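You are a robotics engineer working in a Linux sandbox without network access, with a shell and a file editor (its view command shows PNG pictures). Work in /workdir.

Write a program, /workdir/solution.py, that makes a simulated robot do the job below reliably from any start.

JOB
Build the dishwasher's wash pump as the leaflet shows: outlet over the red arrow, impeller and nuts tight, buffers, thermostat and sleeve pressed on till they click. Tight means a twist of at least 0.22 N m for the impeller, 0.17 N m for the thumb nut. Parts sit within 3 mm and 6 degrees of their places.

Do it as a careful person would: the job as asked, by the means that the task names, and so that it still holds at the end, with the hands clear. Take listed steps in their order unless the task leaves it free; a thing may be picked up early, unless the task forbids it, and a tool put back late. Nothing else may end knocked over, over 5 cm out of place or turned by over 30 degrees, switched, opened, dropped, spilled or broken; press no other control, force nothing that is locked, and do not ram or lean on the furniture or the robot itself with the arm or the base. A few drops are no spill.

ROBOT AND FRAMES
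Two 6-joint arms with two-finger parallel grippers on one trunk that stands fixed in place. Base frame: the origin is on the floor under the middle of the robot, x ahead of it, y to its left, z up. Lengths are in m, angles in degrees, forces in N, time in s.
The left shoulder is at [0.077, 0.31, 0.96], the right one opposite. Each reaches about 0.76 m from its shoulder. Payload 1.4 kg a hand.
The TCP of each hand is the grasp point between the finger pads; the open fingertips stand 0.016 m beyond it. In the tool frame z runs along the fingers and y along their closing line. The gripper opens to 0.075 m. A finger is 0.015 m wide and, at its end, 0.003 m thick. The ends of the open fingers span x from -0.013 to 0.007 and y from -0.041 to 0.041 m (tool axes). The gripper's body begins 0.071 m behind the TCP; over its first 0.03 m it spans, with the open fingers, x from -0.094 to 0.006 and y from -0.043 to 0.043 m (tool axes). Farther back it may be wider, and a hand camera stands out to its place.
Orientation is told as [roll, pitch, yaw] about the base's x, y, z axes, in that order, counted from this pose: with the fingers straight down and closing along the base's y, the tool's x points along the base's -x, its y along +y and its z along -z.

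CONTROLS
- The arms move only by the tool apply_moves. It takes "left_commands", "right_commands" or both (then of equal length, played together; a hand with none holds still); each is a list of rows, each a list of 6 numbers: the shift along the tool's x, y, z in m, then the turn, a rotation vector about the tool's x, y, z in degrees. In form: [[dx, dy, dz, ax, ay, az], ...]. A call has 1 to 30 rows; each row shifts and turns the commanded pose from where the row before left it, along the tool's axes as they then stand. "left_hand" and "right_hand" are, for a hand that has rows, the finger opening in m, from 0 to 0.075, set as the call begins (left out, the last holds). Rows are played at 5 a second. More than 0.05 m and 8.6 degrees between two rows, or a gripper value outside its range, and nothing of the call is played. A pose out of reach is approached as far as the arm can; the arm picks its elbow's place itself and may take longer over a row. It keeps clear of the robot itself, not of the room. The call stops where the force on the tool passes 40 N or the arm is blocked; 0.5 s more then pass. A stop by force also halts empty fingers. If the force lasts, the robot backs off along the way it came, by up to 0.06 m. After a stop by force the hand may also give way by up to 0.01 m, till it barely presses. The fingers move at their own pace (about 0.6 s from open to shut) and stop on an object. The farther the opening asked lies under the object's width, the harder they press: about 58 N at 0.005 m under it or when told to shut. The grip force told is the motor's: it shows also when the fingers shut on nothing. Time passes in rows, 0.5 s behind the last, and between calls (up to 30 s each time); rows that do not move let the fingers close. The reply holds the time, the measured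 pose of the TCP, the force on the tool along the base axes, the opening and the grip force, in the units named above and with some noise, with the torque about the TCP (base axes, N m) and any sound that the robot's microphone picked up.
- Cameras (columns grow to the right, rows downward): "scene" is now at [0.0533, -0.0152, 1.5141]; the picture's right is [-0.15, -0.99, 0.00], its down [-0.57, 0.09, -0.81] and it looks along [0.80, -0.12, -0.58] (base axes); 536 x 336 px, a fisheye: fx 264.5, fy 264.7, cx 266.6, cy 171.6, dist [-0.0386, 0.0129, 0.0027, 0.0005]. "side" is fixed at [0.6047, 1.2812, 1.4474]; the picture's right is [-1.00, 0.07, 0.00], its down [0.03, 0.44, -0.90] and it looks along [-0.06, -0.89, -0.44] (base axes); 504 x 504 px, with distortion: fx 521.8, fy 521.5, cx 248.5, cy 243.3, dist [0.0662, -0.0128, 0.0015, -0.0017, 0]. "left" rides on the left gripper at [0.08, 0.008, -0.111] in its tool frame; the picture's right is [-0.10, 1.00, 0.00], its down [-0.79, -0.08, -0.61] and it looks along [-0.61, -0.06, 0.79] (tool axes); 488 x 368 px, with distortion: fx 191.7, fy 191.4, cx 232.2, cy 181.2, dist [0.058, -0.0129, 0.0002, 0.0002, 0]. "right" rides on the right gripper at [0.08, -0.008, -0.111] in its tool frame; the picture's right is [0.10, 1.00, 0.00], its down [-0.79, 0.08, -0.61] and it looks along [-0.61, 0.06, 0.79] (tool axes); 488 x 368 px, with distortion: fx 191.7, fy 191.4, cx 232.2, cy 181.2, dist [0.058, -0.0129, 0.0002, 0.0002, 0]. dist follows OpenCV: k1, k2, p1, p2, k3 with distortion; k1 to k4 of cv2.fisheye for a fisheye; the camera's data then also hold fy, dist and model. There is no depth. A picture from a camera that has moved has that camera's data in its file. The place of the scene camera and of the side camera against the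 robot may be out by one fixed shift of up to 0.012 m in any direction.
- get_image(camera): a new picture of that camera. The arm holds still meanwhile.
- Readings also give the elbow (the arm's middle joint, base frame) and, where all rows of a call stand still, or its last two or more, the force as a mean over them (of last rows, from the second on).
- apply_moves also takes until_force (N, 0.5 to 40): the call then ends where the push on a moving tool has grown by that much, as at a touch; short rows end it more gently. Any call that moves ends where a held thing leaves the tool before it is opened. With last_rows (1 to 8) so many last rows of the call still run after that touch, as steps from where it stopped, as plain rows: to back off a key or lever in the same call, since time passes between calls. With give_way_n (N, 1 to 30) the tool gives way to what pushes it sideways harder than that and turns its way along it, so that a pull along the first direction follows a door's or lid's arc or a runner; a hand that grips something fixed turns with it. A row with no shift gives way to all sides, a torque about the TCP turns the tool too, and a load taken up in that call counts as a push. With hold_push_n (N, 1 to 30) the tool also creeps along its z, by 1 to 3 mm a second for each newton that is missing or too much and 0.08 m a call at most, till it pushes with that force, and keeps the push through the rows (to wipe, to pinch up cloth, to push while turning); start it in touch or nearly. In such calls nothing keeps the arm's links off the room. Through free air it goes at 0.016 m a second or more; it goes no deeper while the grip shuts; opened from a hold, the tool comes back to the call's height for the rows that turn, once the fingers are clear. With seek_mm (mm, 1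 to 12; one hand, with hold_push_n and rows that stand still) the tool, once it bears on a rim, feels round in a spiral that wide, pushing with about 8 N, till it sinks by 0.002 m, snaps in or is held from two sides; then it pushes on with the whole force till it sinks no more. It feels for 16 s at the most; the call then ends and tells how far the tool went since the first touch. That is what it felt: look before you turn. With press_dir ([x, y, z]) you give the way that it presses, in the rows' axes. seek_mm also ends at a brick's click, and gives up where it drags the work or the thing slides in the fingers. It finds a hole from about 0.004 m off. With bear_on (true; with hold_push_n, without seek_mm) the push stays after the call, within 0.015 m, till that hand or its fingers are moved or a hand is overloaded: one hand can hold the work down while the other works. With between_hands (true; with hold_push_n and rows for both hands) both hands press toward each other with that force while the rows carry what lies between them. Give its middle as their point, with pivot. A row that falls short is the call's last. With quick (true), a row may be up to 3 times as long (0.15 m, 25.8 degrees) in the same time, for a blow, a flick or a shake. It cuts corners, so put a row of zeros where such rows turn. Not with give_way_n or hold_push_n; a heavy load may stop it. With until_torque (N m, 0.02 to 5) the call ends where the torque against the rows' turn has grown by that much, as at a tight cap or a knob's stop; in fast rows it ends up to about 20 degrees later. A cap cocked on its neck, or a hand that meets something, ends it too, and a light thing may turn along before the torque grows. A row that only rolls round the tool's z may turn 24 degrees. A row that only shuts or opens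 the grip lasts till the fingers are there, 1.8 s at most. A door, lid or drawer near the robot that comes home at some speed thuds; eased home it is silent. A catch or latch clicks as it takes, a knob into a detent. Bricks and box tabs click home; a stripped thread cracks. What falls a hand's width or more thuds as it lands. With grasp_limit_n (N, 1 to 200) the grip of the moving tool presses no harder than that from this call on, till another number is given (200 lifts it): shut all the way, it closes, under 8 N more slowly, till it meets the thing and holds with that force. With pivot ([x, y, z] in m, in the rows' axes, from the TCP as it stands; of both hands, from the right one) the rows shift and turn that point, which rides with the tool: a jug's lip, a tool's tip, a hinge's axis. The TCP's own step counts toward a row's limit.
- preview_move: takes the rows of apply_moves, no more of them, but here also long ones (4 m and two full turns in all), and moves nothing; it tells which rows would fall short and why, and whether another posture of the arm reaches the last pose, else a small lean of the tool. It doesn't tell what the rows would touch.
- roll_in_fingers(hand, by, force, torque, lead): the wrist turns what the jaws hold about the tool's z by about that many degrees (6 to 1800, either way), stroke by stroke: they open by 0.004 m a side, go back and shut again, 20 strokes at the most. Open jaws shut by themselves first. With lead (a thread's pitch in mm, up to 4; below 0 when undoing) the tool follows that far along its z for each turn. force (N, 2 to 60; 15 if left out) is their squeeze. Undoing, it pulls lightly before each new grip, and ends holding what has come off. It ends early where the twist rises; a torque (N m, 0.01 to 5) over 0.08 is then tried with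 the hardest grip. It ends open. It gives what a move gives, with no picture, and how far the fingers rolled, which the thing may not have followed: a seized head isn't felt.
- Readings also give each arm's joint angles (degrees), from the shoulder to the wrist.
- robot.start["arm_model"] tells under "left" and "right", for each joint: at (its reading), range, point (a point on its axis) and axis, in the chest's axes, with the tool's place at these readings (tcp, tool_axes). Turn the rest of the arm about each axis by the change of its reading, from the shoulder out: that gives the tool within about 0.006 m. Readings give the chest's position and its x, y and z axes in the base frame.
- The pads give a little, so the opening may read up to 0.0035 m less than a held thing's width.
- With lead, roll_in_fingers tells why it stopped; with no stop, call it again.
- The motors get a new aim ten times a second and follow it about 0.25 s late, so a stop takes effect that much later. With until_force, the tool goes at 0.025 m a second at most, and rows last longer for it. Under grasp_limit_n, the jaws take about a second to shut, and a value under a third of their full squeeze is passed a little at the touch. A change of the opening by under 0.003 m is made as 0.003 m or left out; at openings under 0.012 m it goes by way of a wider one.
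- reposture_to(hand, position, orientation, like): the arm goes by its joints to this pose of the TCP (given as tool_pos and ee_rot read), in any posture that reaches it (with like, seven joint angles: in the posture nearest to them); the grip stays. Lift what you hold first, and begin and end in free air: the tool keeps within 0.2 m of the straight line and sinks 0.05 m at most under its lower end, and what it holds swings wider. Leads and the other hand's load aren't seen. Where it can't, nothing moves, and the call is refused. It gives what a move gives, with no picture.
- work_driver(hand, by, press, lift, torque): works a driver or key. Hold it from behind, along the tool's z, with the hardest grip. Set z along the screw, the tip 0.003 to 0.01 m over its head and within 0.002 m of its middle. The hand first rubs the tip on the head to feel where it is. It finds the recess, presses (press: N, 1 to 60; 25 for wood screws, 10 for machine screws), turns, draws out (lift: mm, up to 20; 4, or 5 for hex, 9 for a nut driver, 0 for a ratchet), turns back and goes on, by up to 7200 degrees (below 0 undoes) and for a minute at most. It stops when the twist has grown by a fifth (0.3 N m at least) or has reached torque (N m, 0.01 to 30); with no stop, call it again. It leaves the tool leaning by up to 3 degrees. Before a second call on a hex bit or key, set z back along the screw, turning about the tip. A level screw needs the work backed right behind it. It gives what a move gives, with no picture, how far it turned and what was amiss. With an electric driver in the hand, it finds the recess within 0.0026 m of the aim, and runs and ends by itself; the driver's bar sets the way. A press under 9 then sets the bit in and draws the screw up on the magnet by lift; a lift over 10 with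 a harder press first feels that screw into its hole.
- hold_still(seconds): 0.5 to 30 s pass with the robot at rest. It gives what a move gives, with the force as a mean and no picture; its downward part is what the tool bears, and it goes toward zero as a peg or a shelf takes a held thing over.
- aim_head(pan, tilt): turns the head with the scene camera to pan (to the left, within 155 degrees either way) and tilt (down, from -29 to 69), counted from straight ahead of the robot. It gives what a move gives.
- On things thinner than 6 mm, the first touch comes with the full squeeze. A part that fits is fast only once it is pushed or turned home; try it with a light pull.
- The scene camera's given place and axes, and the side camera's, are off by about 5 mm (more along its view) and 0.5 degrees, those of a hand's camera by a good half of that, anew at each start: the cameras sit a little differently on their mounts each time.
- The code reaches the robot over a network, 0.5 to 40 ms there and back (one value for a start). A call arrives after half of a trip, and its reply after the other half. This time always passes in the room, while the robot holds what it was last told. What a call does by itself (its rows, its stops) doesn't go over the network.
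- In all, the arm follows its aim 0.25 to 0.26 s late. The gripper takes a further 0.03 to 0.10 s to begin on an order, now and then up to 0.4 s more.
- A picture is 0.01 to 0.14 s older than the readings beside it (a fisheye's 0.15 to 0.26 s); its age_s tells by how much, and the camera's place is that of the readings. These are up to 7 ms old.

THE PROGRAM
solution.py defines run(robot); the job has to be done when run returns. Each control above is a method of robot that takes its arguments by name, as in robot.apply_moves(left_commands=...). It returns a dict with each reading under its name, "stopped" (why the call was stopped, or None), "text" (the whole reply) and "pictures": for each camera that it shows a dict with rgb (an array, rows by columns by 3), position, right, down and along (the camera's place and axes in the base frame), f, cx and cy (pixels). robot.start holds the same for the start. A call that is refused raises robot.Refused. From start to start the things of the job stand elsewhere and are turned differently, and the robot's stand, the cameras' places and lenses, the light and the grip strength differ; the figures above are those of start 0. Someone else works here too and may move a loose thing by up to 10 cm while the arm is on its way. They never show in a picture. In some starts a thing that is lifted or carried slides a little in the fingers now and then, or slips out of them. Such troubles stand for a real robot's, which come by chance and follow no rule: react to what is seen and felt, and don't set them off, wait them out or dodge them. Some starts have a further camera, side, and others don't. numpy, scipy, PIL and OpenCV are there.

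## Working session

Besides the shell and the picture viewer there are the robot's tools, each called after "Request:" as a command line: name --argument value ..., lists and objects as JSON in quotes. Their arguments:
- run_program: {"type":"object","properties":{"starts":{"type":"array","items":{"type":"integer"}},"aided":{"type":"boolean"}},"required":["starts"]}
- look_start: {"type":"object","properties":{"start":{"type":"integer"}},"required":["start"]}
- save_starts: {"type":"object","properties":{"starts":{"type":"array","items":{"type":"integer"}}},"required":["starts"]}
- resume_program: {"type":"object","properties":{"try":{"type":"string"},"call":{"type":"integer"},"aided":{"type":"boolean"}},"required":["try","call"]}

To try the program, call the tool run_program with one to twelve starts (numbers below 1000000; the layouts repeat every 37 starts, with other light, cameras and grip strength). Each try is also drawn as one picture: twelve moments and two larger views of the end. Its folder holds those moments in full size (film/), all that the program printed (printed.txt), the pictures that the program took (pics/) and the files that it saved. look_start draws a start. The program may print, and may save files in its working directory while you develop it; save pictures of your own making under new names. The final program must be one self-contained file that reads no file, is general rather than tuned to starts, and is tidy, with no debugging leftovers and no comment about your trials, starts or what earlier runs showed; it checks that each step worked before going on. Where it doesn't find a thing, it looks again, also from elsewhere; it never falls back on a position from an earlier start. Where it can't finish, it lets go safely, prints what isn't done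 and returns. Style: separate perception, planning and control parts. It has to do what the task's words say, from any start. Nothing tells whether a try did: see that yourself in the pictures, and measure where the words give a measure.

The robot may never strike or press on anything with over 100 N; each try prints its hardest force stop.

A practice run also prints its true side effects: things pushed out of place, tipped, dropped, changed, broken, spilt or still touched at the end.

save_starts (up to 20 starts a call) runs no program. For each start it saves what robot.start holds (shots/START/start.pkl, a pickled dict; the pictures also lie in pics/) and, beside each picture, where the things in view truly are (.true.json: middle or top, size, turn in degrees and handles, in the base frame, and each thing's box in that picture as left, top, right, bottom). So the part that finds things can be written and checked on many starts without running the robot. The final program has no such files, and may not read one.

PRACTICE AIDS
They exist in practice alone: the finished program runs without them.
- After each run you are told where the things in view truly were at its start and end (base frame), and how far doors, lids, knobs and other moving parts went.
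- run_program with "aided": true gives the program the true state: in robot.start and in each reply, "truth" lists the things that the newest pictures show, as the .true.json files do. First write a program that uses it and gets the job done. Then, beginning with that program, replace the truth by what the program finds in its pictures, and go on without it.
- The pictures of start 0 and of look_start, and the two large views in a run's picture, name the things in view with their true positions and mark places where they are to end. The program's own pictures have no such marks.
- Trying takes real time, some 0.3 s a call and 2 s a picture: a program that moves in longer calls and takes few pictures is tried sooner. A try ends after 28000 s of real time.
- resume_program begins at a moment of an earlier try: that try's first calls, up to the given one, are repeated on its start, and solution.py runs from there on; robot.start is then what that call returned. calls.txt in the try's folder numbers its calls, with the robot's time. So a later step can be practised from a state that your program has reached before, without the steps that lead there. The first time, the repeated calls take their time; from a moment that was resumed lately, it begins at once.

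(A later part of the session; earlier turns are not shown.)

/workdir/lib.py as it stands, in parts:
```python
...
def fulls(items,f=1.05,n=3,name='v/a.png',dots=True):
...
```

```bash
cd /workdir && cat src/e_find.py; grep -h "SOUND" runs/02[4-8]*/notes.txt | awk '{$1="";$2="";print}' | sort | uniq -c | sort -rn | head; grep -n "def disbelieve" -B12 -A14 src/c_world.py
```

```text
def find_bench(world, view, cell=6.):
    """Places the bench, and the trays on it, by the two green patches that the head sees."""
    xs, ys = np.arange(0, 1000, cell), np.arange(-900, 900, cell)
    grid = np.stack(np.meshgrid(xs, ys, TABLE_HEIGHT + TRAY_FLOOR, indexing='ij'), -1)[:, :, 0]
    pixels = view.project(transform(inverse(world.pose(view.camera)), grid))
    red, green, blue = np.moveaxis(view.read(view.rgb, pixels), -1, 0)
    greenness = (green - np.maximum(red, blue)) / (green + 10)
    greenness = np.clip((greenness - .02) / .07, 0, 1) * view.contains(pixels)
    patch = np.stack(np.meshgrid(np.arange(-45, 46), np.arange(-85, 86), 0, indexing='ij'), -1)
    best, found = .2, None
    for turn in np.arange(-20, 21, 2) * DEG:
        points = patch[:, :, 0] @ rotation(Z * turn) * cell
        trays = sum(np.all(abs(points - middle)[..., :2] < TRAY_HALF, axis=-1)
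                    for middle in TRAYS.values())
        score = cv2.filter2D(greenness.astype(np.float32), -1, (trays * 2. - 1) / trays.sum(),
                             borderType=cv2.BORDER_CONSTANT)
        i, j = np.unravel_index(score.argmax(), score.shape)
        if score[i, j] > best:
            best, found = score[i, j], pose((xs[i], ys[j], TABLE_HEIGHT), rotation(Z * turn))
    if found is not None:
        world.put(world.bench, None, found, spread(12, 0, 0, 1.5))
        for tray in world.trays:
            world.put(tray, world.bench, pose(TRAYS[tray.name]), spread(4, .05, .02, .5))
        Fitter(world, view).fit(world.trays)
    return found is not None


def least_merit(thing):
    """From which merit a find is believed; a fallen part is examined afterwards in any case."""
    return SEEN - .05 * (thing.fallen and thing.name in TIPPED)


class Finder(Fitter):
    """Finds things in one picture, and judges whether they are where they are believed to be."""

    RANGE = 480.

    def pixels_of(self, points):
        return self.view.project(transform(inverse(self.world.pose(self.view.camera)), points))

    def colour_match(self, thing):
        """How well the picture has the thing's colours where they should show. A gripper close
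        over it casts a shade."""
        world, view, matches = self.world, self.view, []
        there, eye = world.pose(thing), world.place(view.camera)
        reach = min(norm(world.place(hand) - transform(there, thing.shape.middle)) for hand in world.hands.values())
        shade = np.clip((90 - reach) / 60, 0, 1.1)
        for patch in paint_of(thing.name, there):
            points = transform(there, ring(patch.radius, patch.height))
            pixels = self.pixels_of(points)
            shown = view.contains(pixels) & ~self.hidden(points, eye, thing)
            if is_lying(there):
                shown[np.argsort(norm(points - eye))[4:]] = False
            if shown.sum() > 2:
                matches.append(likeness(view.read(view.tones, pixels[shown][None]), patch, shade).mean())
        return np.mean(matches) if matches else 1.

    def share_in_view(self, thing):
        world = self.world
        cloud = thing.shape.cloud[::len(thing.shape.cloud) // 60 + 1]
        points, eye = transform(world.pose(thing), cloud), world.place(self.view.camera)
        seen = transform(inverse(world.pose(self.view.camera)), points)
        return np.mean(self.view.contains(self.view.project(seen)) & (seen[:, 2] > .45 * norm(seen))
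                       & (norm(seen) < self.RANGE) & ~self.hidden(points, eye, thing))

    def merit(self, thing):
        """Fits a thing with all that rides on it; how believable the result is, from 0 to 1."""
        quality = self.fit(self.world.family(thing)).get(thing, 0)
        return quality * (.4 + .6 * self.colour_match(thing))

    def best_fit(self, thing, guesses, deviation):
        """Tries poses in the room for a thing; the best merit with its pose. Changes nothing."""
        world, before, results = self.world, self.world.snapshot(), [(0, None)]
        for guess in guesses:
            world.lay(thing, guess, deviation)
            merit = self.merit(thing) * min(1, self.share_in_view(thing) + .35)
            results.append((merit, world.pose(thing)))
            world.restore(before)
        return max(results, key=lambda result: result[0])

    def vacant(self, places, radius, fallen):
        """At which places could a part of this radius lie, among the things that have been found?
        Only one that has fallen gets into a ring or onto the motor's base."""
        world = self.world
        if fallen:
            points = np.concatenate([transform(world.pose(thing), thing.shape.cloud) for thing in world.found()
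                                     if thing not in world.trays and not isinstance(thing.parent, Hand)])
            points = points[points[:, 2] > world.support_height(points) + 1]
            return cKDTree(points[:, :2]).query(places[:, :2])[0] > 4
        result = world.motor_margin(places) < 0
        for other in world.parts:
            if other.parent is world.bench:
                apart = norm((places - transform(world.pose(other), other.shape.middle))[:, :2])
                result &= apart > .8 * (min(radius, 46) + min(other.shape.radius, 46))
        return result

    def free_spots(self, fallen, cell=2.5):
        """Vacant places on the bench and the trays that are in the picture and near enough."""
        world = self.world
        grid = np.stack(np.meshgrid(np.arange(TABLE_FRONT, LEAFLET_FOOT - 12, cell),
                                    np.arange(-TABLE_SIDE, TABLE_SIDE, cell), 0), -1).reshape(-1, 3)
        spots = transform(world.pose(world.bench), grid)
        seen = transform(inverse(world.pose(self.view.camera)), spots)
        spots = spots[(norm(seen) < self.RANGE) & (seen[:, 2] > .45 * norm(seen))]
        spots = spots[self.view.contains(self.pixels_of(spots))]
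        spots = spots[self.vacant(spots, 0, fallen)]
        spots[:, 2] = world.support_height(spots)
        return spots

    def likely_spots(self, name, rest, spots, count):
        """The spots where a part's colour and the edge of its rim show best."""
        view, patch = self.view, paint_of(name, rest)[0]
        likeness = cv2.dilate(view.likeness(patch), np.ones((2, 2), np.uint8))
        if is_lying(rest):
            points = spots[:, None] + transform(rest, Z * patch.height) + ring(2.5, .7 * patch.radius)
        else:
            points = spots[:, None] + transform(rest, ring(patch.radius, patch.height))
        colour = np.zeros(0)
        for batch in np.array_split(points, len(points) // 30000 + 1):
            colour = np.r_[colour, view.read(likeness, self.pixels_of(batch)).mean(axis=1)]
        chosen = np.argsort(-colour)[:20000]
        chosen = chosen[colour[chosen] > .35]
        spots, score = spots[chosen], colour[chosen]
        if len(spots) and not is_lying(rest):
            faces = [(t.bottom if is_tipped(rest) else t.top, t) for t in SHAPES[name].tubes]
            level, tube = min(faces, key=lambda face: abs(face[0] - patch.height)
                              + 9 * (not face[1].inner <= patch.radius <= face[1].outer))
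            rim = self.pixels_of(spots[:, None] + transform(rest, ring(tube.outer, level, 24)))
            along = np.roll(rim, 1, axis=1) - np.roll(rim, -1, axis=1)
            score = score * view.edge_score(rim, along[..., ::-1] * (1, -1), 1) / 24
        best = []
        while len(best) < count and len(spots) and score.max() > .17:
            best.append(spots[score.argmax()])
            apart = norm(spots - best[-1]) > 12
            spots, score = spots[apart], score[apart]
        return best

    def likely_turns(self, thing, poses):
        """Of poses that differ by a turn, the few that agree best with the picture."""
        world, before, scores = self.world, self.world.snapshot(), []
        for guess in poses if len(poses) > 2 else ():
            world.lay(thing, guess, np.zeros(6))
            lines = self.linearise(self.sample([thing]), world.state)
            scores.append(self.colour_match(thing) * sum(
                self.view.edge_score(pixels[None], normals, 2)[0] / len(pixels)
                for pixels, normals, *_ in lines))
        world.restore(before)
        return [poses[k] for k in np.argsort(scores)[-2 - len(poses) // 8:]] or poses

    def on_rim(self, thing, place):
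        """Could a part at this place be lying partly on a tray's rim?"""
        return abs(self.world.tray_margin(place) - 1.5) < thing.shape.radius + 1.5

    def candidates(self, thing, spots):
        count = 3 + 3 * PARTS.count(thing.name) + 3 * thing.fallen
        for poses in resting_ways(thing.name, thing.fallen):
            for spot in self.likely_spots(thing.name, poses[0], spots, count):
                guesses = self.likely_turns(thing, [pose(spot) @ rest for rest in poses])
                deviation = spread(3, .3, .3, 8 * (len(poses) > 1))
                merit, there = self.best_fit(thing, guesses, deviation)
                if thing.shape.radius < 25 and self.on_rim(thing, spot):
                    tilted, other = self.best_fit(thing, [raised(g, 3) for g in guesses],
                                                  deviation + spread(1, 3, 15, 0))
                    if tilted > merit + .05:
                        merit, there, deviation = tilted - .05, other, deviation + spread(1, 3, 10, 0)
                if merit > least_merit(thing) and all(norm(spot - mirage) > 12 for mirage in thing.mirages):
                    yield merit, thing.name, there, deviation

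    def find(self, things):
        """Looks for these lost parts; each place goes to the kind that explains it best."""
        world, things = self.world, sorted(things, key=lambda thing: not thing.fallen)
        kinds = {thing.name: thing for thing in reversed(things)}
        spots = {fallen: self.free_spots(fallen) for fallen in {thing.fallen for thing in things}}
        found = [candidate for thing in kinds.values() if len(spots[thing.fallen])
                 for candidate in self.candidates(thing, spots[thing.fallen])]
        for merit, name, there, deviation in sorted(found, key=lambda c: -c[0]):
            thing = next((t for t in things if t.name == name and t.parent is None), None)
            if thing and self.vacant(transform(there, [thing.shape.middle]), thing.shape.radius, thing.fallen)[0]:
                before = world.snapshot()
                world.lay(thing, there, deviation)
                if self.merit(thing) * min(1, self.share_in_view(thing) + .35) < least_merit(thing) - .03:
                    world.restore(before)
                else:
                    thing.votes = 0.
                    self.check_turn(thing)

    def outlet_score(self, housing):
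        """How well the edges of the socket and the outlet show, which tell the lugs apart."""
        for samples in self.sample([housing]):
            pixels, normals, *_ = self.linearise([samples], self.world.state)[0]
            points, along = samples.points, transform(inverse(OUTLET), samples.points)
            telling = (((norm(points[:, :2] - SOCKET) < 8) & (points[:, 2] > 47))
                       | ((norm(along[:, :2]) < 14) & (along[:, 2] > 47)))
            return np.sum(self.view.nearest_edges(pixels, normals, 1.2)[1][telling] - .3) / 20
        return 0.

    def check_turn(self, thing, closely=True):
        """Weighs the turns in which a thing has nearly the same outline, and takes the likeliest."""
        world, local, before = self.world, thing.local, self.world.snapshot()
        if thing.name == 'housing':
            turns, score = [turned(Z * k * 120 * DEG) for k in range(3)], self.outlet_score
        elif thing.name == 'thermostat' and is_lying(local) and closely:
            body = pose(Z * PAINT[thing.name][0].height)
            turns, score = [pose(), body @ turned(local[2, :3] * np.pi) @ inverse(body)], self.merit
        else:
            return
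        scores = []
        for turn in turns:
            thing.local, world.known = local @ turn, {}
            world.loosen(thing, spread(1, 0, 0, 3))
            scores.append(score(thing))
            world.restore(before)
        nearness = min(200 / norm(world.relative(thing, self.view.camera)[:3, 3]), 1.3) ** 2
        votes = .85 * thing.votes + nearness * (np.array(scores) - np.mean(scores))
        if closely or votes.argmax(): note('turns', thing.name, np.array(scores), votes)
        thing.votes, thing.local = np.roll(votes, -votes.argmax()), local @ turns[votes.argmax()]
        world.known = {}

    def find_motor(self):
        """Looks for the motor all over the mat."""
        world, self.RANGE = self.world, np.inf
        for turn in bearing(world.motor.local[:, 0]) + np.array([0, 18, -18, 36, -36, 54, -54, 72, -72, 90, -90]) * DEG:
            guesses = [world.pose(world.bench) @ pose((x, y, 0), rotation(Z * turn))
                       for x in range(-150, 91, 30) for y in range(-90, 91, 30)]
            merit, there = self.best_fit(world.motor, guesses, spread(12, .05, .02, 5))
            note('motor', merit)
            if merit > SEEN:
                world.lay(world.motor, there, spread(5, .05, .02, 2))
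                self.fit(world.family(world.motor))
                return True
        return False

    def find_on_seat(self, thing, seat):
        """Looks for a lost part along the way down its seat. True if it is there."""
        world, deviation = self.world, spread(1, 2.5, 2, 1)
        guesses = [raised(world.pose(seat.base) @ seat.local, height) for height in np.arange(0, seat.gate, 5)]
        merit, there = self.best_fit(thing, guesses, deviation)
        note('on seat', thing.name, merit)
        if merit > SEEN:
            world.put(thing, seat.base, inverse(world.pose(seat.base)) @ there, deviation)
        return merit > SEEN

    def ways_to_lie(self, thing, present, deviation):
        """One pose for each way in which a fallen part may lie at its present place."""
        middle = transform(present, thing.shape.middle)
        if abs(rest_tilt(thing.name, tilt_of(present)) - tilt_of(present)) > 10 * DEG:
            yield present
        for poses in resting_ways(thing.name, fallen=True):
            guesses = self.likely_turns(thing, [self.world.set_over(thing, rest, middle) for rest in poses])
            there = self.best_fit(thing, guesses, deviation)[1]
            if there is not None:
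                yield there
                if is_lying(there):
                    centre = pose(transform(there, thing.shape.middle))
                    yield centre @ turned(Z * np.pi) @ inverse(centre) @ there

    def weigh_rests(self, thing, rivals):
        """Takes the likeliest way in which a fallen part lies, by this picture and by earlier ones.
        The rivals, which are handed on from one picture to the next, are summed merits with poses."""
        world, deviation = self.world, spread(3, .4, 1, 6)
        present, thing.parent, world.known = world.pose(thing), None, {}
        self.update()
        rivals = rivals or [(0, there) for there in self.ways_to_lie(thing, present, deviation)] or [(0, present)]
        fits = [self.best_fit(thing, [there], deviation) for _, there in rivals]
        rivals = sorted(((score + merit, there if fitted is None else fitted)
                         for (score, there), (merit, fitted) in zip(rivals, fits)), key=lambda rival: -rival[0])
        note('rests', thing.name, [(round(score, 2), round(tilt_of(there) / DEG), round(bearing(there[:, 2]) / DEG)) for score, there in rivals])
        world.lay(thing, rivals[0][1], deviation)
        self.merit(thing)
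        return rivals

    def refit(self, thing, merit):
        """Lets a thing that may have been nudged or have slipped settle anew, if that fits better."""
        world, before = self.world, self.world.snapshot()
        if thing.parent is world.bench:
            world.loosen(thing, spread(7, .2, .1, 3 if thing.shape.radius > 40 else 12))
        elif isinstance(thing.parent, Hand):
            sight = thing.local[:3, 3] - world.cameras[thing.parent.side].local[:3, 3]
            depth = 5 * (thing.parent is not self.view.camera.parent)
            world.loosen(thing, SLIDE * 4, 5 * DEG, depth * sight / norm(sight))
        else:
            world.loosen(thing, spread(1.5, 3, 4, 1))
        better = self.merit(thing)
        if better > max(merit + .08, SEEN):
            note('refit', thing.name, merit, better, difference(thing.local, dict((t, l) for t, _, l in before[2])[thing]) / np.repeat([1, DEG], 3))
            return better
        world.restore(before)
        return merit

    def update(self, wanted=()):
        """Fits all things in view and looks for the parts that are not where they were.
        Returns the merit of each thing that shows well enough to be judged."""
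        world, camera = self.world, self.view.camera
        hand = camera.parent
        if isinstance(hand, Hand) and hand.opening > FULL_OPENING - .5:
            self.fit([hand.fingers])
        shown = [sample.thing for sample in self.sample(world.found())]
        doubts = {thing: world.doubt(thing, camera) for thing in shown}
        resting = [thing for thing in shown if not isinstance(thing.parent, Hand)]
        surest = min((doubts[thing] for thing in resting), default=0)
        anchors = [thing for thing in resting if doubts[thing] < 1.5 * surest + .7]
        quality = self.fit(anchors)
        for thing in sorted(set(shown) - set(anchors), key=doubts.get):
            quality.update(self.fit([thing]))
        merits = {}
        for thing in quality:
            if self.share_in_view(thing) > (.3 if thing in wanted else .7):
                merits[thing] = quality[thing] * (.4 + .6 * self.colour_match(thing))
                if thing in wanted or merits[thing] < SEEN and thing.parent is world.bench:
                    merits[thing] = self.refit(thing, merits[thing])
                if thing.parent is world.bench or thing in wanted and not isinstance(thing.parent, Hand):
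                    self.check_turn(thing, thing in wanted)
        for thing in world.parts:
            if thing.parent is world.bench and thing in merits:
                thing.misses = thing.misses + 1 if merits[thing] < GONE else 0
                if thing.misses > (thing not in wanted):
                    note('lost', thing.name, merits[thing])
                    thing.parent, thing.misses, thing.strayed = None, 0, True
                    self.find([thing])
        return merits


     81   SOUND heard snap
      1   SOUND heard thud, thud, thud, thud
      1   SOUND heard thud
      1   SOUND heard pop
130-
131-    def found(self):
132-        return [thing for thing in self.things if thing.parent is not None]
133-
134-    def lay(self, thing, there, deviation):
135-        """Takes a thing to lie on the bench at this pose in the room."""
136-        self.put(thing, self.bench, inverse(self.pose(self.bench)) @ there, deviation)
137-
138-    def lose(self, thing):
139-        """A thing has fallen, and it isn't known where to."""
140-        thing.parent, thing.fallen, self.known = None, True, {}
141-
142:    def disbelieve(self, thing):
143-        """What was taken for a thing is something else, or is of no use where it lies."""
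144-        middle = transform(self.pose(thing), thing.shape.middle)
145-        thing.mirages.append(np.r_[middle[:2], self.support_height(middle)])
146-        self.lose(thing)
147-
148-    def snapshot(self):
149-        return (self.state.copy(), self.covariance.copy(),
150-                [(thing, thing.parent, thing.local) for thing in self.things])
151-
152-    def restore(self, snapshot):
153-        self.state, self.covariance, self.known = snapshot[0].copy(), snapshot[1].copy(), {}
154-        for thing, parent, local in snapshot[2]:
155-            thing.parent, thing.local = parent, local
156-
```

```bash
cd /workdir && awk '$1>=134 && $1<=620' runs/028_start137/notes.txt | grep -vE "creep|steer|wiggle|look |refit|astray" | cut -c1-170 | head -90
```

```text
 134  195.7 RESULT buffer merit 0.73 [ 0.59 -0.22  0.68] [ 4.73  4.46 -0.14] z 8.98 
 134  195.7 STEP 1 buffer 363.81 47.10
 136  202.2 rests buffer [(np.float64(0.5), 91, 65), (np.float64(0.42), 91, -118), (np.float64(0.41), 0, 96), (np.float64(0.36), 180, -32)]
 138  206.8 rests buffer [(np.float64(0.96), 90, -123), (np.float64(0.91), 91, 67), (np.float64(0.76), 179, -37), (np.float64(0.72), 0, 105)]
 140  209.8 rests buffer [(np.float64(1.5), 89, -118), (np.float64(1.34), 91, 67), (np.float64(1.14), 179, -24), (np.float64(1.1), 0, 25)]
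 140  209.8 examined buffer [[  -0.46   -0.89    0.02]
 140  209.8 plan buffer right 1.64 bench lean 43.64
 149  220.8 at grip buffer [-0.18  0.89 -0.29] [-0.81  0.54 -3.59] [-0.4  0.1  0.6]
 150  222.3 gripped buffer 19.50 26.40
 152  223.5 in hand [ 0.18 -0.09  0.52] [0.26 0.8  0.45]
 165  240.6 rests buffer [(np.float64(0.55), 1, 148), (np.float64(0.49), 180, 0), (np.float64(0.42), 91, 121), (np.float64(0.28), 90, -48)]
 167  245.3 rests buffer [(np.float64(1.11), 1, 158), (np.float64(0.98), 180, 6), (np.float64(0.65), 91, 121), (np.float64(0.61), 90, -50)]
 167  245.3 examined buffer [[  -0.02    0.01    1.  ]
 167  245.3 plan buffer right 18.69 motor lean 15.00
 171  252.0 lost nut 0.25
 177  257.6 at grip buffer [0.31 0.37 0.61] [-0.02 -0.07  3.14] [ 1.2 -1.   1.5]
 178  259.9 gripped buffer 19.50 31.50
 180  261.1 in hand [-1.35 -0.05 -0.08] [-0.01 -5.95 -0.12]
 185  272.7 brought [-3.96  3.71 -8.12] [1.7  1.17 0.01] ['0.37', '0.43'] ['0.51', '0.56']
 314  401.9 TROUBLE the buffer does not go on
 330  428.9 plan buffer right 18.50 motor lean 15.00
 332  433.9 lost buffer 0.07
 337  439.1 survey missing ['buffer']
 340  442.4 survey missing ['buffer']
 343  445.4 survey missing ['buffer']
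 346  448.0 survey missing ['buffer']
 349  450.9 survey missing ['buffer']
 352  454.4 survey missing ['buffer']
 354  459.6 survey missing ['buffer']
 357  468.5 survey missing ['buffer']
 360  472.2 survey missing ['buffer']
 362  475.4 survey missing ['buffer']
 364  478.5 survey missing ['buffer']
 367  483.8 survey missing ['buffer']
 369  487.2 survey missing ['buffer']
 371  491.7 survey missing ['buffer']
 373  494.5 survey missing ['buffer']
 375  497.4 survey missing ['buffer']
 378  500.7 survey missing ['buffer']
 381  503.9 survey missing ['buffer']
 383  509.7 survey missing ['buffer']
 386  520.0 survey missing ['buffer']
 386  520.0 TROUBLE the buffer is not to be found
 393  529.1 survey missing []
 395  537.0 rests buffer [(np.float64(0.17), 90, 140), (np.float64(0.15), 90, -40), (np.float64(0.11), 0, 0), (np.float64(0.11), 180, 0)]
 397  540.4 rests buffer [(np.float64(0.32), 90, 140), (np.float64(0.28), 180, 0), (np.float64(0.27), 90, -40), (np.float64(0.24), 0, 0)]
 400  550.4 rests buffer [(np.float64(0.4), 90, 140), (np.float64(0.39), 180, 0), (np.float64(0.37), 90, -40), (np.float64(0.34), 0, 0)]
 400  550.4 examined buffer None 
 400  550.4 TROUBLE the buffer is not where it seemed to be
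 408  563.4 survey missing []
 410  573.7 rests buffer [(np.float64(0.35), 1, -24), (np.float64(0.35), 89, -44), (np.float64(0.28), 89, 141), (np.float64(0.23), 180, -140)]
 412  579.1 rests buffer [(np.float64(0.79), 89, -45), (np.float64(0.7), 1, -44), (np.float64(0.62), 89, 140), (np.float64(0.56), 180, -134)]
 414  582.0 rests buffer [(np.float64(1.1), 89, -48), (np.float64(1.01), 1, -74), (np.float64(1.01), 89, 136), (np.float64(0.94), 180, -99)]
 417  591.3 rests buffer [(np.float64(1.51), 89, -47), (np.float64(1.44), 89, 134), (np.float64(1.29), 1, -80), (np.float64(1.26), 180, 148)]
 417  591.3 examined buffer [[   0.69   -0.72    0.02]
 417  591.3 TROUBLE no hand can bring the buffer to its place
 424  605.9 rests buffer [(np.float64(0.32), 89, 126), (np.float64(0.32), 90, -58), (np.float64(0.3), 179, 171), (np.float64(0.28), 1, -61)]
 426  611.2 rests buffer [(np.float64(0.7), 89, -48), (np.float64(0.64), 89, 134), (np.float64(0.62), 179, 175), (np.float64(0.62), 1, -58)]
 428  615.3 rests buffer [(np.float64(1.09), 90, -51), (np.float64(1.08), 88, 136), (np.float64(1.0), 1, -62), (np.float64(0.98), 179, 140)]
 432  628.4 rests buffer [(np.float64(1.49), 90, -48), (np.float64(1.47), 88, 134), (np.float64(1.27), 179, 129), (np.float64(1.26), 2, -56)]
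 432  628.4 examined buffer [[   0.67   -0.74    0.01]
 432  628.4 plan buffer right 13.57 bench lean 42.00
 436  643.7 turns housing [ 0.3  -0.08 -0.12] [ 1.2  -0.59 -0.61]
 438  645.2 turns housing [ 0.33 -0.14 -0.45] [ 1.47 -0.56 -0.91]
 440  647.4 at grip housing [ 0.87 -1.03  0.69] [-0.17 -0.41  0.1 ] [-1.   0.4  2. ]
 441  649.2 gripped housing 29.40 45.00
 443  650.4 in hand [-1.08 -0.07  0.01] [-0.13 -0.23 -0.31]
 452  662.1 turns housing [ 0.22 -0.24 -0.18] [ 1.52 -0.63 -0.88]
 454  667.1 rests buffer [(np.float64(0.46), 89, -43), (np.float64(0.41), 90, 132), (np.float64(0.4), 179, 155), (np.float64(0.37), 1, -17)]
 456  671.5 rests buffer [(np.float64(0.84), 89, -45), (np.float64(0.76), 90, 136), (np.float64(0.75), 1, 21), (np.float64(0.55), 179, 155)]
 458  674.3 rests buffer [(np.float64(1.35), 90, -45), (np.float64(1.31), 90, 131), (np.float64(1.12), 1, 43), (np.float64(0.9), 180, 166)]
 462  687.6 rests buffer [(np.float64(1.82), 90, -50), (np.float64(1.75), 89, 133), (np.float64(1.54), 1, 49), (np.float64(1.23), 180, 139)]
 462  687.6 examined buffer [[   0.63   -0.77   -0.  ]
 462  687.6 plan buffer right 4.19 bench lean 110.06
 470  703.6 at grip buffer [0.57 0.65 0.35] [-0.26 -0.25  0.9 ] [-2.3  1.8  1.3]
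 471  705.1 gripped buffer 19.60 26.90
 473  706.2 in hand [-1.64 -0.09 -0.81] [-0.05  0.32 -0.01]
 485  724.7 rests buffer [(np.float64(0.58), 89, 93), (np.float64(0.41), 89, -92), (np.float64(0.39), 179, -133), (np.float64(0.38), 1, 55)]
 487  729.3 rests buffer [(np.float64(0.95), 89, 96), (np.float64(0.89), 89, -90), (np.float64(0.77), 1, 64), (np.float64(0.77), 179, -149)]
 489  732.1 rests buffer [(np.float64(1.39), 89, 93), (np.float64(1.31), 89, -92), (np.float64(1.1), 1, 64), (np.float64(1.01), 179, -149)]
 493  745.4 rests buffer [(np.float64(1.39), 89, 93), (np.float64(1.31), 89, -92), (np.float64(1.1), 1, 64), (np.float64(1.01), 179, -149)]
 493  745.4 examined buffer [[  -0.05    1.      0.02]
 493  745.4 plan buffer right -1.83 bench lean 71.01
 505  767.6 at grip buffer [ 0.71 -0.32  0.35] [-0.03  0.94  2.69] [-1.3 -0.8  1.2]
 506  769.1 gripped buffer 19.70 26.30
 508  770.3 in hand [ 0.38  0.02 -0.61] [ 0.02  1.15 -0.33]
 521  788.9 rests buffer [(np.float64(0.51), 3, 126), (np.float64(0.45), 179, -109), (np.float64(0.4), 90, 128), (np.float64(0.4), 90, -47)]
 523  793.4 rests buffer [(np.float64(1.06), 2, 144), (np.float64(0.95), 179, -121), (np.float64(0.74), 90, 129), (np.float64(0.74), 90, -51)]
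 525  796.4 rests buffer [(np.float64(1.64), 2, 142), (np.float64(1.47), 179, -116), (np.float64(1.08), 90, -46), (np.float64(1.0), 90, 129)]
 525  796.4 examined buffer [[  -0.03    0.02    1.  ]
```

```bash
cd /workdir && awk '/STEP 14/{f=1} /STEP 15/{f=0} f' runs/028_start142/notes.txt | grep -vE "creep|steer|wiggle|look |refit|astray|turn |tighten|survey missing \['" | cut -c1-190 | head -70; ls runs | grep -E "start(31|68|105|142)$"
```

```text
 962 1233.8 STEP 14 nut 3165.95 193.63
1013 1308.1 TROUBLE the nut is not to be found
1020 1317.5 survey missing []
1022 1325.3 rests nut [(np.float64(0.13), 0, 0), (np.float64(0.12), 90, 180), (np.float64(0.1), 180, 0), (np.float64(0.09), 90, 0)]
1024 1330.1 rests nut [(np.float64(0.24), 0, 0), (np.float64(0.2), 90, 180), (np.float64(0.19), 180, 0), (np.float64(0.17), 90, 0)]
1026 1332.8 rests nut [(np.float64(0.31), 0, 0), (np.float64(0.29), 90, 180), (np.float64(0.28), 180, 0), (np.float64(0.23), 90, 0)]
1029 1342.4 rests nut [(np.float64(0.45), 90, 180), (np.float64(0.39), 0, 0), (np.float64(0.37), 180, 0), (np.float64(0.35), 90, 0)]
1029 1342.4 examined nut None 
1029 1342.4 TROUBLE the nut is not where it seemed to be
1037 1355.2 survey missing []
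1039 1363.7 rests nut [(np.float64(0.08), 90, -160), (np.float64(0.07), 180, 0), (np.float64(0.05), 90, 20), (np.float64(0.05), 0, 0)]
1041 1370.1 rests nut [(np.float64(0.16), 90, -160), (np.float64(0.14), 0, 0), (np.float64(0.13), 180, 0), (np.float64(0.09), 90, 20)]
1043 1372.9 rests nut [(np.float64(0.24), 90, -160), (np.float64(0.23), 0, 0), (np.float64(0.21), 180, 0), (np.float64(0.15), 90, 20)]
1046 1382.0 rests nut [(np.float64(0.31), 0, 0), (np.float64(0.3), 90, -160), (np.float64(0.29), 180, 0), (np.float64(0.23), 90, 20)]
1046 1382.0 examined nut None 
1046 1382.0 TROUBLE the nut is not where it seemed to be
1053 1392.3 survey missing []
1055 1402.0 rests nut [(np.float64(0.13), 90, 180), (np.float64(0.1), 180, 0), (np.float64(0.09), 0, 0), (np.float64(0.07), 90, 0)]
1057 1406.3 rests nut [(np.float64(0.27), 90, 180), (np.float64(0.24), 0, 0), (np.float64(0.21), 180, 0), (np.float64(0.2), 90, 0)]
1059 1409.0 rests nut [(np.float64(0.39), 90, 180), (np.float64(0.35), 180, 0), (np.float64(0.32), 0, 0), (np.float64(0.3), 90, 0)]
1062 1417.8 rests nut [(np.float64(0.75), 90, 178), (np.float64(0.6), 90, -1), (np.float64(0.42), 180, 0), (np.float64(0.39), 0, 0)]
1062 1417.8 examined nut None 
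1062 1417.8 TROUBLE the nut is not where it seemed to be
1070 1431.5 survey missing []
1072 1441.8 rests nut [(np.float64(0.14), 90, -160), (np.float64(0.12), 90, 20), (np.float64(0.09), 180, 0), (np.float64(0.08), 0, 0)]
1074 1446.1 rests nut [(np.float64(0.24), 90, 20), (np.float64(0.23), 90, -160), (np.float64(0.2), 180, 0), (np.float64(0.19), 0, 0)]
1076 1448.8 rests nut [(np.float64(0.33), 90, 20), (np.float64(0.32), 90, -160), (np.float64(0.31), 180, 0), (np.float64(0.28), 0, 0)]
1078 1454.6 rests nut [(np.float64(0.62), 90, 11), (np.float64(0.53), 90, -160), (np.float64(0.42), 180, 0), (np.float64(0.35), 0, 0)]
1078 1454.6 examined nut None 
1078 1454.6 TROUBLE the nut is not where it seemed to be
1086 1467.8 survey missing []
1088 1477.8 rests nut [(np.float64(0.14), 90, -160), (np.float64(0.12), 180, 0), (np.float64(0.09), 90, 20), (np.float64(0.07), 0, 0)]
1090 1482.1 rests nut [(np.float64(0.25), 90, -160), (np.float64(0.24), 180, 0), (np.float64(0.22), 90, 20), (np.float64(0.19), 0, 0)]
1092 1484.9 rests nut [(np.float64(0.36), 180, 0), (np.float64(0.33), 90, -160), (np.float64(0.3), 90, 20), (np.float64(0.27), 0, 0)]
1094 1490.7 rests nut [(np.float64(0.52), 90, -160), (np.float64(0.51), 90, 20), (np.float64(0.49), 180, 0), (np.float64(0.36), 0, 0)]
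1094 1490.7 examined nut None 
1094 1490.7 TROUBLE the nut is not where it seemed to be
1102 1504.1 survey missing []
1104 1513.8 rests nut [(np.float64(0.32), 90, 100), (np.float64(0.3), 180, 21), (np.float64(0.28), 90, -81), (np.float64(0.24), 0, 136)]
1106 1518.1 rests nut [(np.float64(0.59), 90, 101), (np.float64(0.57), 89, -86), (np.float64(0.55), 0, 118), (np.float64(0.5), 180, 21)]
1108 1520.8 rests nut [(np.float64(1.0), 1, 164), (np.float64(0.95), 90, 101), (np.float64(0.85), 179, 25), (np.float64(0.73), 89, -86)]
1111 1529.8 rests nut [(np.float64(1.25), 1, 164), (np.float64(1.23), 90, 104), (np.float64(1.05), 179, 25), (np.float64(0.9), 89, -86)]
1111 1529.8 examined nut [[  -0.02    0.      1.  ]
 [ 281.52 -277.34  739.96]] 
1111 1529.8 plan nut right 15.11 motor lean 15.00
1117 1547.2 lost nut 0.22
1170 1619.8 TROUBLE the nut is not to be found
1177 1629.1 survey missing []
1179 1640.0 rests nut [(np.float64(0.15), 90, -160), (np.float64(0.12), 90, 20), (np.float64(0.11), 0, 0), (np.float64(0.1), 180, 0)]
1181 1644.3 rests nut [(np.float64(0.24), 90, -160), (np.float64(0.22), 90, 20), (np.float64(0.21), 0, 0), (np.float64(0.21), 180, 0)]
1183 1647.0 rests nut [(np.float64(0.32), 90, -160), (np.float64(0.31), 180, 0), (np.float64(0.31), 0, 0), (np.float64(0.3), 90, 20)]
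1185 1652.7 rests nut [(np.float64(0.55), 90, -160), (np.float64(0.48), 90, 20), (np.float64(0.44), 0, 0), (np.float64(0.42), 180, 0)]
1185 1652.7 examined nut None 
1185 1652.7 TROUBLE the nut is not where it seemed to be
1193 1666.5 survey missing []
1195 1675.1 rests nut [(np.float64(0.27), 90, -121), (np.float64(0.15), 90, 60), (np.float64(0.13), 180, 0), (np.float64(0.11), 0, 0)]
1197 1679.3 rests nut [(np.float64(0.53), 90, -118), (np.float64(0.41), 180, -65), (np.float64(0.26), 90, 60), (np.float64(0.21), 0, 0)]
1199 1682.0 rests nut [(np.float64(0.88), 90, -123), (np.float64(0.75), 179, -70), (np.float64(0.37), 90, 60), (np.float64(0.34), 0, 0)]
1199 1682.0 examined nut [[  -0.59   -0.81    0.01]
 [ 288.12 -267.42  752.  ]] 
1199 1682.0 plan nut right 0.03 bench lean 44.50
1201 1686.8 lost nut 0.18
1203 1691.4 lost nut 0.26
1205 1699.4 rests nut [(np.float64(0.34), 90, 162), (np.float64(0.28), 90, -20), (np.float64(0.27), 179, -132), (np.float64(0.26), 0, 115)]
1207 1703.6 rests nut [(np.float64(0.61), 90, 165), (np.float64(0.54), 90, -24), (np.float64(0.52), 1, 171), (np.float64(0.5), 179, -132)]
1209 1706.2 rests nut [(np.float64(1.02), 89, 170), (np.float64(0.96), 1, 171), (np.float64(0.77), 90, -24), (np.float64(0.68), 179, -132)]
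1212 1715.1 rests nut [(np.float64(1.27), 89, 170), (np.float64(1.16), 1, 171), (np.float64(0.92), 90, -24), (np.float64(0.88), 179, -132)]
1212 1715.1 examined nut [[  -0.98    0.18    0.01]
 [ 292.86 -279.81  752.08]] 
1212 1715.1 plan nut right 5.16 bench lean 107.42
008_start31
017_start68
023_start31
028_start142
```

```bash
cd /workdir && sed -n 165,301p src/b_models.py; grep -n "failures" src/f_plan.py; grep -n "class Thing" -A22 src/c_world.py
```

```text
        + [Line(ARROW[k - 1], ARROW[k]) for k in range(3)], folds=1),
    'buffer': Shape([Tube(4.2, 11, 0, 1, 'Bb'), Tube(4.2, 11.7, 1, 5.5, 'TBS'), Tube(0, 11, 5.5, 12.7),
                     Tube(0, 11.2, 12.7, 16.5, 'TS'), Tube(0, 10, 16.5, 19.6, 'TS')]),
    'capacitor': Shape([Tube(0, 14, 0, 51.8, 'TBS'), Tube(0, 14, 31.8, 44, 'TB'),
                        Tube(0, 11.9, 51, 51.9, 'T'), Tube(0, 5, 52, 60)]),
    'slinger': Shape([Tube(4.5, 12, 0, 3, 'TBb'), Tube(4.5, 7.5, 3, 9, 'TtS')]),
    'seal plate': Shape(
        [Tube(5.1, 46.1, 0, 4.6, 'TtB'), Tube(37, 40, 4.5, 13.1, 'TtB'), Tube(38, 39, 13.1, 14),
         Tube(11, 14.9, 4.5, 10.2, 'Tt')]
        + [Tube(3.2, 9.55, 0, 4.45, 'TtB', *stud) for stud in STUDS], folds=3),
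    'seal seat': Shape([Tube(4.9, 10.5, 0, 8.2, 'TBbS'), Tube(4.9, 10.2, 8.2, 12.2, 'TtS')]),
    'spring seal': Shape([Tube(4.5, 11.5, 10.8, 14.2, 'TtBS'), Tube(4.5, 9.7, 0, 4, 'BbS'),
                          Tube(4.5, 10.2, 4, 10.8), Tube(4.5, 11.2, 5, 9.8)]),
    'impeller': Shape([Tube(4.3, 26, 0, 4.2, 'TB'), Tube(15, 26, 13.9, 17.2, 'TtB'),
                       Tube(15, 22, 4.2, 13.9)]),
    'gasket': Shape([Tube(40.3, 45.5, 1.8, 2.2, 'Tt'), Tube(41.2, 44.7, 0, 4)]),
    'heater tube': Shape([Tube(32, 36, 0, 27.8, 'TtBS')]),
    'guide ring': Shape([Tube(28, 30.9, 0, 5.4, 'B'), Tube(28, 36, 5.4, 8.4, 'TB'),
                         Tube(28, 31.05, 8.4, 20.2, 'Tt')]),
    'housing': Shape(
        [Tube(0, 45.7, 0, 43.3, 'BS'), Tube(0, 46.05, 43.3, 47, 'T'), Tube(12.05, 14.5, 47, 74, 'TtBS'),
         Tube(4.95, 6.9, 47, 61.1, 'tBS', *SOCKET)]
        + [Tube(3.4, 9.4, 40, 47.7, 'TtB', *stud) for stud in STUDS],
        folds=1, limbs=[(OUTLET, Shape([Tube(0, 13.1, 46, 76.8, 'TS')]))]),
    'nut': Shape([Tube(3.1, 12, 5, 14, 'TtBS'), Tube(3.1, 6.9, 0, 5, 'BbS')]),
    'sleeve': Shape([Tube(15.7, 23, 0, 3.5, 'TBb'), Tube(15.7, 18.9, 3.5, 39.6, 'TtS')]),
    'thermostat': Shape([Tube(0, 3.95, 0, 9, 'BS'), Tube(0, 7, 9, 25.6, 'TBS'), Tube(0, 4.5, 25.6, 27)]),
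    'clamp ring': Shape([Tube(20, 22, 0, 11.9, 'TtBS')]),
}

# A ring of points on a part with its colour, and by how much (log) its brightness may vary.
Patch = namedtuple('Patch', 'radius height colour gloss', defaults=(.3,))
WHITE, GREY, BLACK, STEEL = (215, 203, 188), (112, 106, 106), (28, 26, 23), (138, 127, 113)
BRASS, CREAM, BLUE, NAVY = (150, 105, 36), (225, 205, 148), (45, 90, 155), (55, 76, 120)
PAINT = {
    'buffer': [Patch(5, 19.5, GREY)],
    'capacitor': [Patch(12.8, 52, WHITE), Patch(9, 52, (60, 55, 55), .45)],
    'slinger': [Patch(9.3, 3, BLACK, .4)],
    'seal plate': [Patch(25, 4.5, WHITE)],
    'seal seat': [Patch(7.2, 12, (238, 228, 218), .2)],
    'spring seal': [Patch(8, 14, STEEL, .35)],
    'impeller': [Patch(20, 17, CREAM)],
    'gasket': [Patch(43, 3, (165, 85, 55), .4)],
    'heater tube': [Patch(34, 28, (190, 182, 172), .35)],
    'guide ring': [Patch(29.5, 20, NAVY, .35)],
    'housing': [Patch(22, 47, (66, 62, 60))],
    'nut': [Patch(8, 14, BRASS, .5)],
    'sleeve': [Patch(15.8, 24, BLACK, .4)],
    'thermostat': [Patch(2.5, 17, (160, 52, 46), .4), Patch(.8, 4, (160, 120, 50), .6)],
    'clamp ring': [Patch(21, 12, (130, 128, 118), .5)],
}
# The tilts (degrees) at which a part that has fallen may come to rest, with the colours that show then.
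TIPPED = {
    'buffer': {90: [Patch(11.3, 10, GREY, .4)], 180: [Patch(7.5, 0, GREY, .4)]},
    'capacitor': {90: [Patch(14, 18, WHITE), Patch(14, 38, BLUE, .4)]},
    'slinger': {180: [Patch(8.3, 0, BLACK, .4)]},
    'seal seat': {90: [Patch(10.5, 4, BLUE, .4), Patch(10.2, 10.3, WHITE)], 180: [Patch(7.7, 0, BLUE, .4)]},
    'spring seal': {90: [Patch(11.3, 10, (80, 72, 65), .8), Patch(9.7, 2, (45, 40, 37), .7)], 180: [Patch(7, 0, BLACK, .5)]},
    'impeller': {90: [Patch(26, 2, CREAM, .5), Patch(26, 15.5, CREAM, .5)], 180: [Patch(18, 0, CREAM)]},
    'nut': {90: [Patch(12, 9.5, BRASS, .5)], 180: [Patch(9.5, 5, BRASS, .5)]},
    'sleeve': {96: [Patch(18.9, 20, BLACK, .4)], 180: [Patch(19.3, 0, BLACK, .4)]},
}
DULL = {'slinger': .25, 'sleeve': .25, 'housing': .5}  # how well edges show inside a dark part's outline
ROUNDED = {'buffer': 1.22}  # how much less sharply a part's edges are defined
PARTS = list(PAINT) + ['buffer', 'nut', 'nut']
GASKET_RAILS = 8.

TRUNK = np.array([(-10, 0, z, 125) for z in range(700, 1200, 60)], float)  # balls
DECK = box((-155, 155), (-430, 430), (795, 862))  # the robot's shelf under its shoulders
FULL_OPENING = 75.
# Cuts through a finger: z, far x, near x, thickness.
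FINGER_CUTS = [(16.5, -7, 6, 1.8), (6, -13, 7, 3.3), (-9, -22, 7, 4.8), (-27, -40, 7, 11),
               (-48, -93, 7, 22), (-71, -93, 7, 22)]
FINGER = [Hull([(x, y, z) for z, far, near, thick in FINGER_CUTS[a:b]
                for x in (far, near) for y in (0, thick)]) for a, b in ((0, 3), (2, 4), (3, 6))]
PALM = [box((-94, 8), (-50, 50), (-86, -63)),
        Hull([p + (-44, 0, 0) for z in (-86, -200) for p in polar(33, np.arange(8) * 45 * DEG, z)])]
CAMERA_MOUNT = [box((-14, 76), (-16, 16), (-130, -113)), box((72, 110), (-22, 22), (-135, -100))]
# The outline of the open fingers as the left hand's own camera sees it.
FINGER_OUTLINES = [
    [(0.4, 37.89, 16.8), (-6.6, 37.99, 16.3), (-12.6, 37.42, 6.3), (-21.6, 37.2, -8.7), (-39.6, 38.69, -26.7)],
    [(6.9, 39.36, 15.3), (6.9, 43.45, -8.2), (6.9, 46.84, -19.2), (6.9, 54.09, -36.0)],
    [(3.4, -37.99, 16.8), (-6.6, -38.04, 16.3), (-12.6, -37.35, 6.3), (-21.6, -36.83, -8.7), (-39.6, -38.47, -26.7)],
    [(6.9, -39.28, 15.3), (6.9, -43.36, -8.2), (6.9, -46.87, -19.2), (6.9, -54.09, -36.0)],
    [(5.4, 6.6, -63.2), (5.4, 21.6, -63.2)],
    [(6.4, -2.4, -74.1), (6.4, -15.4, -74.1)]]


def rest_tilts(name):
    return np.array([90] if name == 'thermostat' else [0, *TIPPED.get(name, ())]) * DEG


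def rest_tilt(name, tilt):
    """The tilt at which a part comes to rest if it is let go at this one."""
    return min(rest_tilts(name), key=lambda rest: abs(rest - tilt))


def paint_of(name, there):
    """The patches that show on a part in this pose."""
    return TIPPED.get(name, {}).get(round(rest_tilt(name, tilt_of(there)) / DEG), PAINT.get(name, ()))


def grounded(name, there):
    """The pose raised or lowered so that the part's lowest point is at z = 0."""
    return raised(there, -transform(there, SHAPES[name].cloud)[:, 2].min())


def resting_ways(name, fallen=False):
    """Groups of poses in which a part may rest over a spot; those of a group differ by a turn."""

    def tipped(tilt):
        rest = turned(Y * tilt * DEG)
        rest = grounded(name, rest @ pose(-Z * paint_of(name, rest)[0].height))
        return [turned(Z * a * DEG) @ rest for a in range(0, 360 if is_lying(rest) else 1, 20)]

    if name == 'thermostat':
        return [tipped(90), [pose(Z)]]
    if name == 'gasket':
        return [[pose(Z * GASKET_RAILS)], [pose()]]
    folds = SHAPES[name].folds
    upright = [turned(Z * a * DEG) for a in range(0, 360 // folds if folds else 1, 12)]
    return [upright] + [tipped(tilt) for tilt in TIPPED.get(name, ()) if fallen]


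def finger_outline(side):
    mirror = np.array([1, SIGN[side], 1])
    return Shape([], [Line(mirror * a, mirror * b) for outline in FINGER_OUTLINES
                      for a, b in zip(outline, outline[1:])])


def gripper_pieces(opening, with_camera=True):
    """The gripper's hulls, each with the pose that takes tool coordinates into its own."""
    fingers = [(hull, pose(-Y * opening / 2, np.diag([1, s, 1])))
               for s in (1, -1) for hull in FINGER]
    return fingers + [(hull, pose()) for hull in PALM + CAMERA_MOUNT * with_camera]


213:        self.failures = []  # tool poses in which a grip has not worked
263:                     for other in self.failures)
```

```bash
cd /workdir && awk '/STEP 14/{f=1} /STEP 15/{f=0} f' runs/028_start142/notes.txt | grep -vE "creep|steer|wiggle|look |refit|astray|turn |tighten|survey missing \['|rests" | cut -c1-190 | tail -22; sed -n 255,268p src/f_plan.py; grep -n "mirages" -B12 -A6 src/c_world.py | head -50; python - <<'E'
import json,glob
for s in (31,68,142):
    for f in glob.glob(f'shots/{s}/**/*.true.json',recursive=True):
        d=json.load(open(f)); L=d if isinstance(d,list) else d.get('things',d)
        for t in L:
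            if isinstance(t,dict) and 'nut' in t.get('name',''): print(s,f.split('/')[-1],t['centre'],t.get('tilt'),t.get('foot_top_z'))
E
```

```text
1276 1805.6 gripped nut 23.20 54.80
1279 1813.0 gripped nut 23.40 54.80
1282 1820.6 gripped nut 23.50 55.20
1286 1828.3 gripped nut 23.40 54.50
1289 1835.7 gripped nut 23.40 54.50
1292 1843.1 gripped nut 23.50 55.00
1296 1850.9 gripped nut 23.40 55.30
1300 1859.7 gripped nut 23.70 54.60
1304 1868.8 gripped nut 23.70 54.60
1315 1879.1 RESULT nut merit 0.63 [-0.22 -1.32  1.14] [ 4.23  1.25 -0.02] z 119.15 
1323 1890.2 at grip nut [-0.81 -0.49  0.19] [-0.83  0.07 -0.26] [-2.3 -1.4  0.8]
1324 1891.8 gripped nut 23.20 55.30
1324 1891.8 down 1.09
1324 1891.8 range -70.00 90.00 lean 24.97
1335 1905.8 RESULT nut merit 0.66 [-0.73  0.04  1.87] [ 1.29  0.66 -0.01] z 119.87 
1335 1905.8 SLACK 14.00
1342 1923.3 at grip nut [-0.42  0.54 -0.19] [0.13 0.11 0.52] [0.9 0.5 1.4]
1343 1924.5 gripped nut 23.20 55.00
1343 1924.5 down 1.09
1343 1924.5 range -90.00 90.00 lean 15.75
1353 1933.8 RESULT nut merit 0.61 [0.13 0.45 1.42] [ 1.59 -0.56  0.  ] z 119.42 
1353 1933.8 SLACK 15.00
        tool, hold = there @ grip, hold_for(name, there, grip)
        score = self.tool_score(side, tool, opening_for(hold), obstacles, hover_for(name))
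        if score is None or obstacles.closing_gap(tool, hold) < 1:
            return None
        points, pieces = transform(there, SHAPES[name].cloud), gripper_pieces(opening_for(hold))
        if min(cloud_gap(points, raised(tool, z), pieces) for z in (0, 8, 16)) < (2 if name == 'motor' else -1.5):
            return None
        failed = sum(norm((tool - other)[:3, 3]) < 25 and abs(tool[:3, 1] @ other[:3, 1]) > .94
                     for other in self.failures)
        return score - self.strain(side, tool) - 6 * failed

    def still_free(self, side, thing, grip):
        """Does a planned grip still do, now that it is better known where the thing rests?"""
        world, there = self.world, self.world.pose(thing)
10-SLIDE = np.array([.7, .05, .7, .1 * DEG, 2 * DEG, .1 * DEG])  # of a thing between the fingers
11-
12-
13-class Node:
14-    """A frame whose pose within its parent is estimated; a thing, if it has a shape."""
15-
16-    def __init__(self, world, name, parent, local, deviation, shape=None):
17-        self.name, self.parent, self.local, self.shape = name, parent, local, shape
18-        self.slots = world.reserve(deviation)
19-        self.misses = 0  # pictures in a row that should have shown the thing and did not
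20-        self.fallen = False  # it may lie any way up, and anywhere
21-        self.strayed = False  # it has been missed, and may not stand as it seems to
22:        self.mirages = []  # places where it seemed to lie and did not
23-        self.votes = 0.  # evidence for each of the turns in which the thing looks nearly alike
24-
25-    def locate(self, state, known):
26-        """The pose in the room, and how its twist depends on the state."""
27-        if self not in known:
28-            above, slope = (self.parent.locate(state, known) if self.parent
--
133-
134-    def lay(self, thing, there, deviation):
135-        """Takes a thing to lie on the bench at this pose in the room."""
136-        self.put(thing, self.bench, inverse(self.pose(self.bench)) @ there, deviation)
137-
138-    def lose(self, thing):
139-        """A thing has fallen, and it isn't known where to."""
140-        thing.parent, thing.fallen, self.known = None, True, {}
141-
142-    def disbelieve(self, thing):
143-        """What was taken for a thing is something else, or is of no use where it lies."""
144-        middle = transform(self.pose(thing), thing.shape.middle)
145:        thing.mirages.append(np.r_[middle[:2], self.support_height(middle)])
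146-        self.lose(thing)
147-
148-    def snapshot(self):
149-        return (self.state.copy(), self.covariance.copy(),
150-                [(thing, thing.parent, thing.local) for thing in self.things])
151-
31 000_side.true.json [0.345, -0.25, 0.751] 0 [0.744, 0.758]
31 000_side.true.json [0.284, -0.274, 0.749] 40 [0.733, 0.765]
31 000_side.true.json [0.286, -0.351, 0.747] 0 [0.74, 0.754]
31 000_scene.true.json [0.345, -0.25, 0.751] 0 [0.744, 0.758]
31 000_scene.true.json [0.284, -0.274, 0.749] 40 [0.733, 0.765]
31 000_scene.true.json [0.286, -0.351, 0.747] 0 [0.74, 0.754]
31 000_right.true.json [0.345, -0.25, 0.751] 0 [0.744, 0.758]
31 000_right.true.json [0.284, -0.274, 0.749] 40 [0.733, 0.765]
31 000_right.true.json [0.286, -0.351, 0.747] 0 [0.74, 0.754]
31 000_left.true.json [0.345, -0.25, 0.751] 0 [0.744, 0.758]
31 000_left.true.json [0.284, -0.274, 0.749] 40 [0.733, 0.765]
31 000_left.true.json [0.286, -0.351, 0.747] 0 [0.74, 0.754]
```

```bash
cd /workdir && export OMP_NUM_THREADS=1 OPENBLAS_NUM_THREADS=1; grep -n "^def \|^class " lib.py; python - <<'E'
from lib import *
fulls([('028_start142',[1104,1108,1111,1117,1197,1209])],1,3)
E
```

```text
5:def overlay(world,view,things,box=None,f=3,gamma=.7,flip=True,dots=True):
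14:def readlog(d):
19:def plot(series,name='v/a.png',n=3,size=(520,360)):
30:def truth_poses(s):
38:class Replay:
40:def replay(d):
48:def crop(w,v,th,size=200,dots=True,things=None,margin=1.5,gamma=.7):
58:def lags(d):
67:def looks(d):
73:def show(items,size=260,n=6,name='v/a.png',raw=False,margin=1.5):
83:def upright(w,v,th,size=300,margin=1.35,dots=True,gamma=.6,things=None):
95:def ups(items,size=300,n=4,name='v/a.png',raw=True,dots=True,margin=1.3,gamma=.6):
105:def spot(w,v,base,p,half=14,size=240,dots=False,gamma=.6):
108:def spots(items,p,half=14,size=240,n=6,dots=False,name='v/a.png'):
118:def fulls(items,f=1.05,n=3,name='v/a.png',dots=True):
127:def world_at(d,n):
133:def seat_of(w,k):
```

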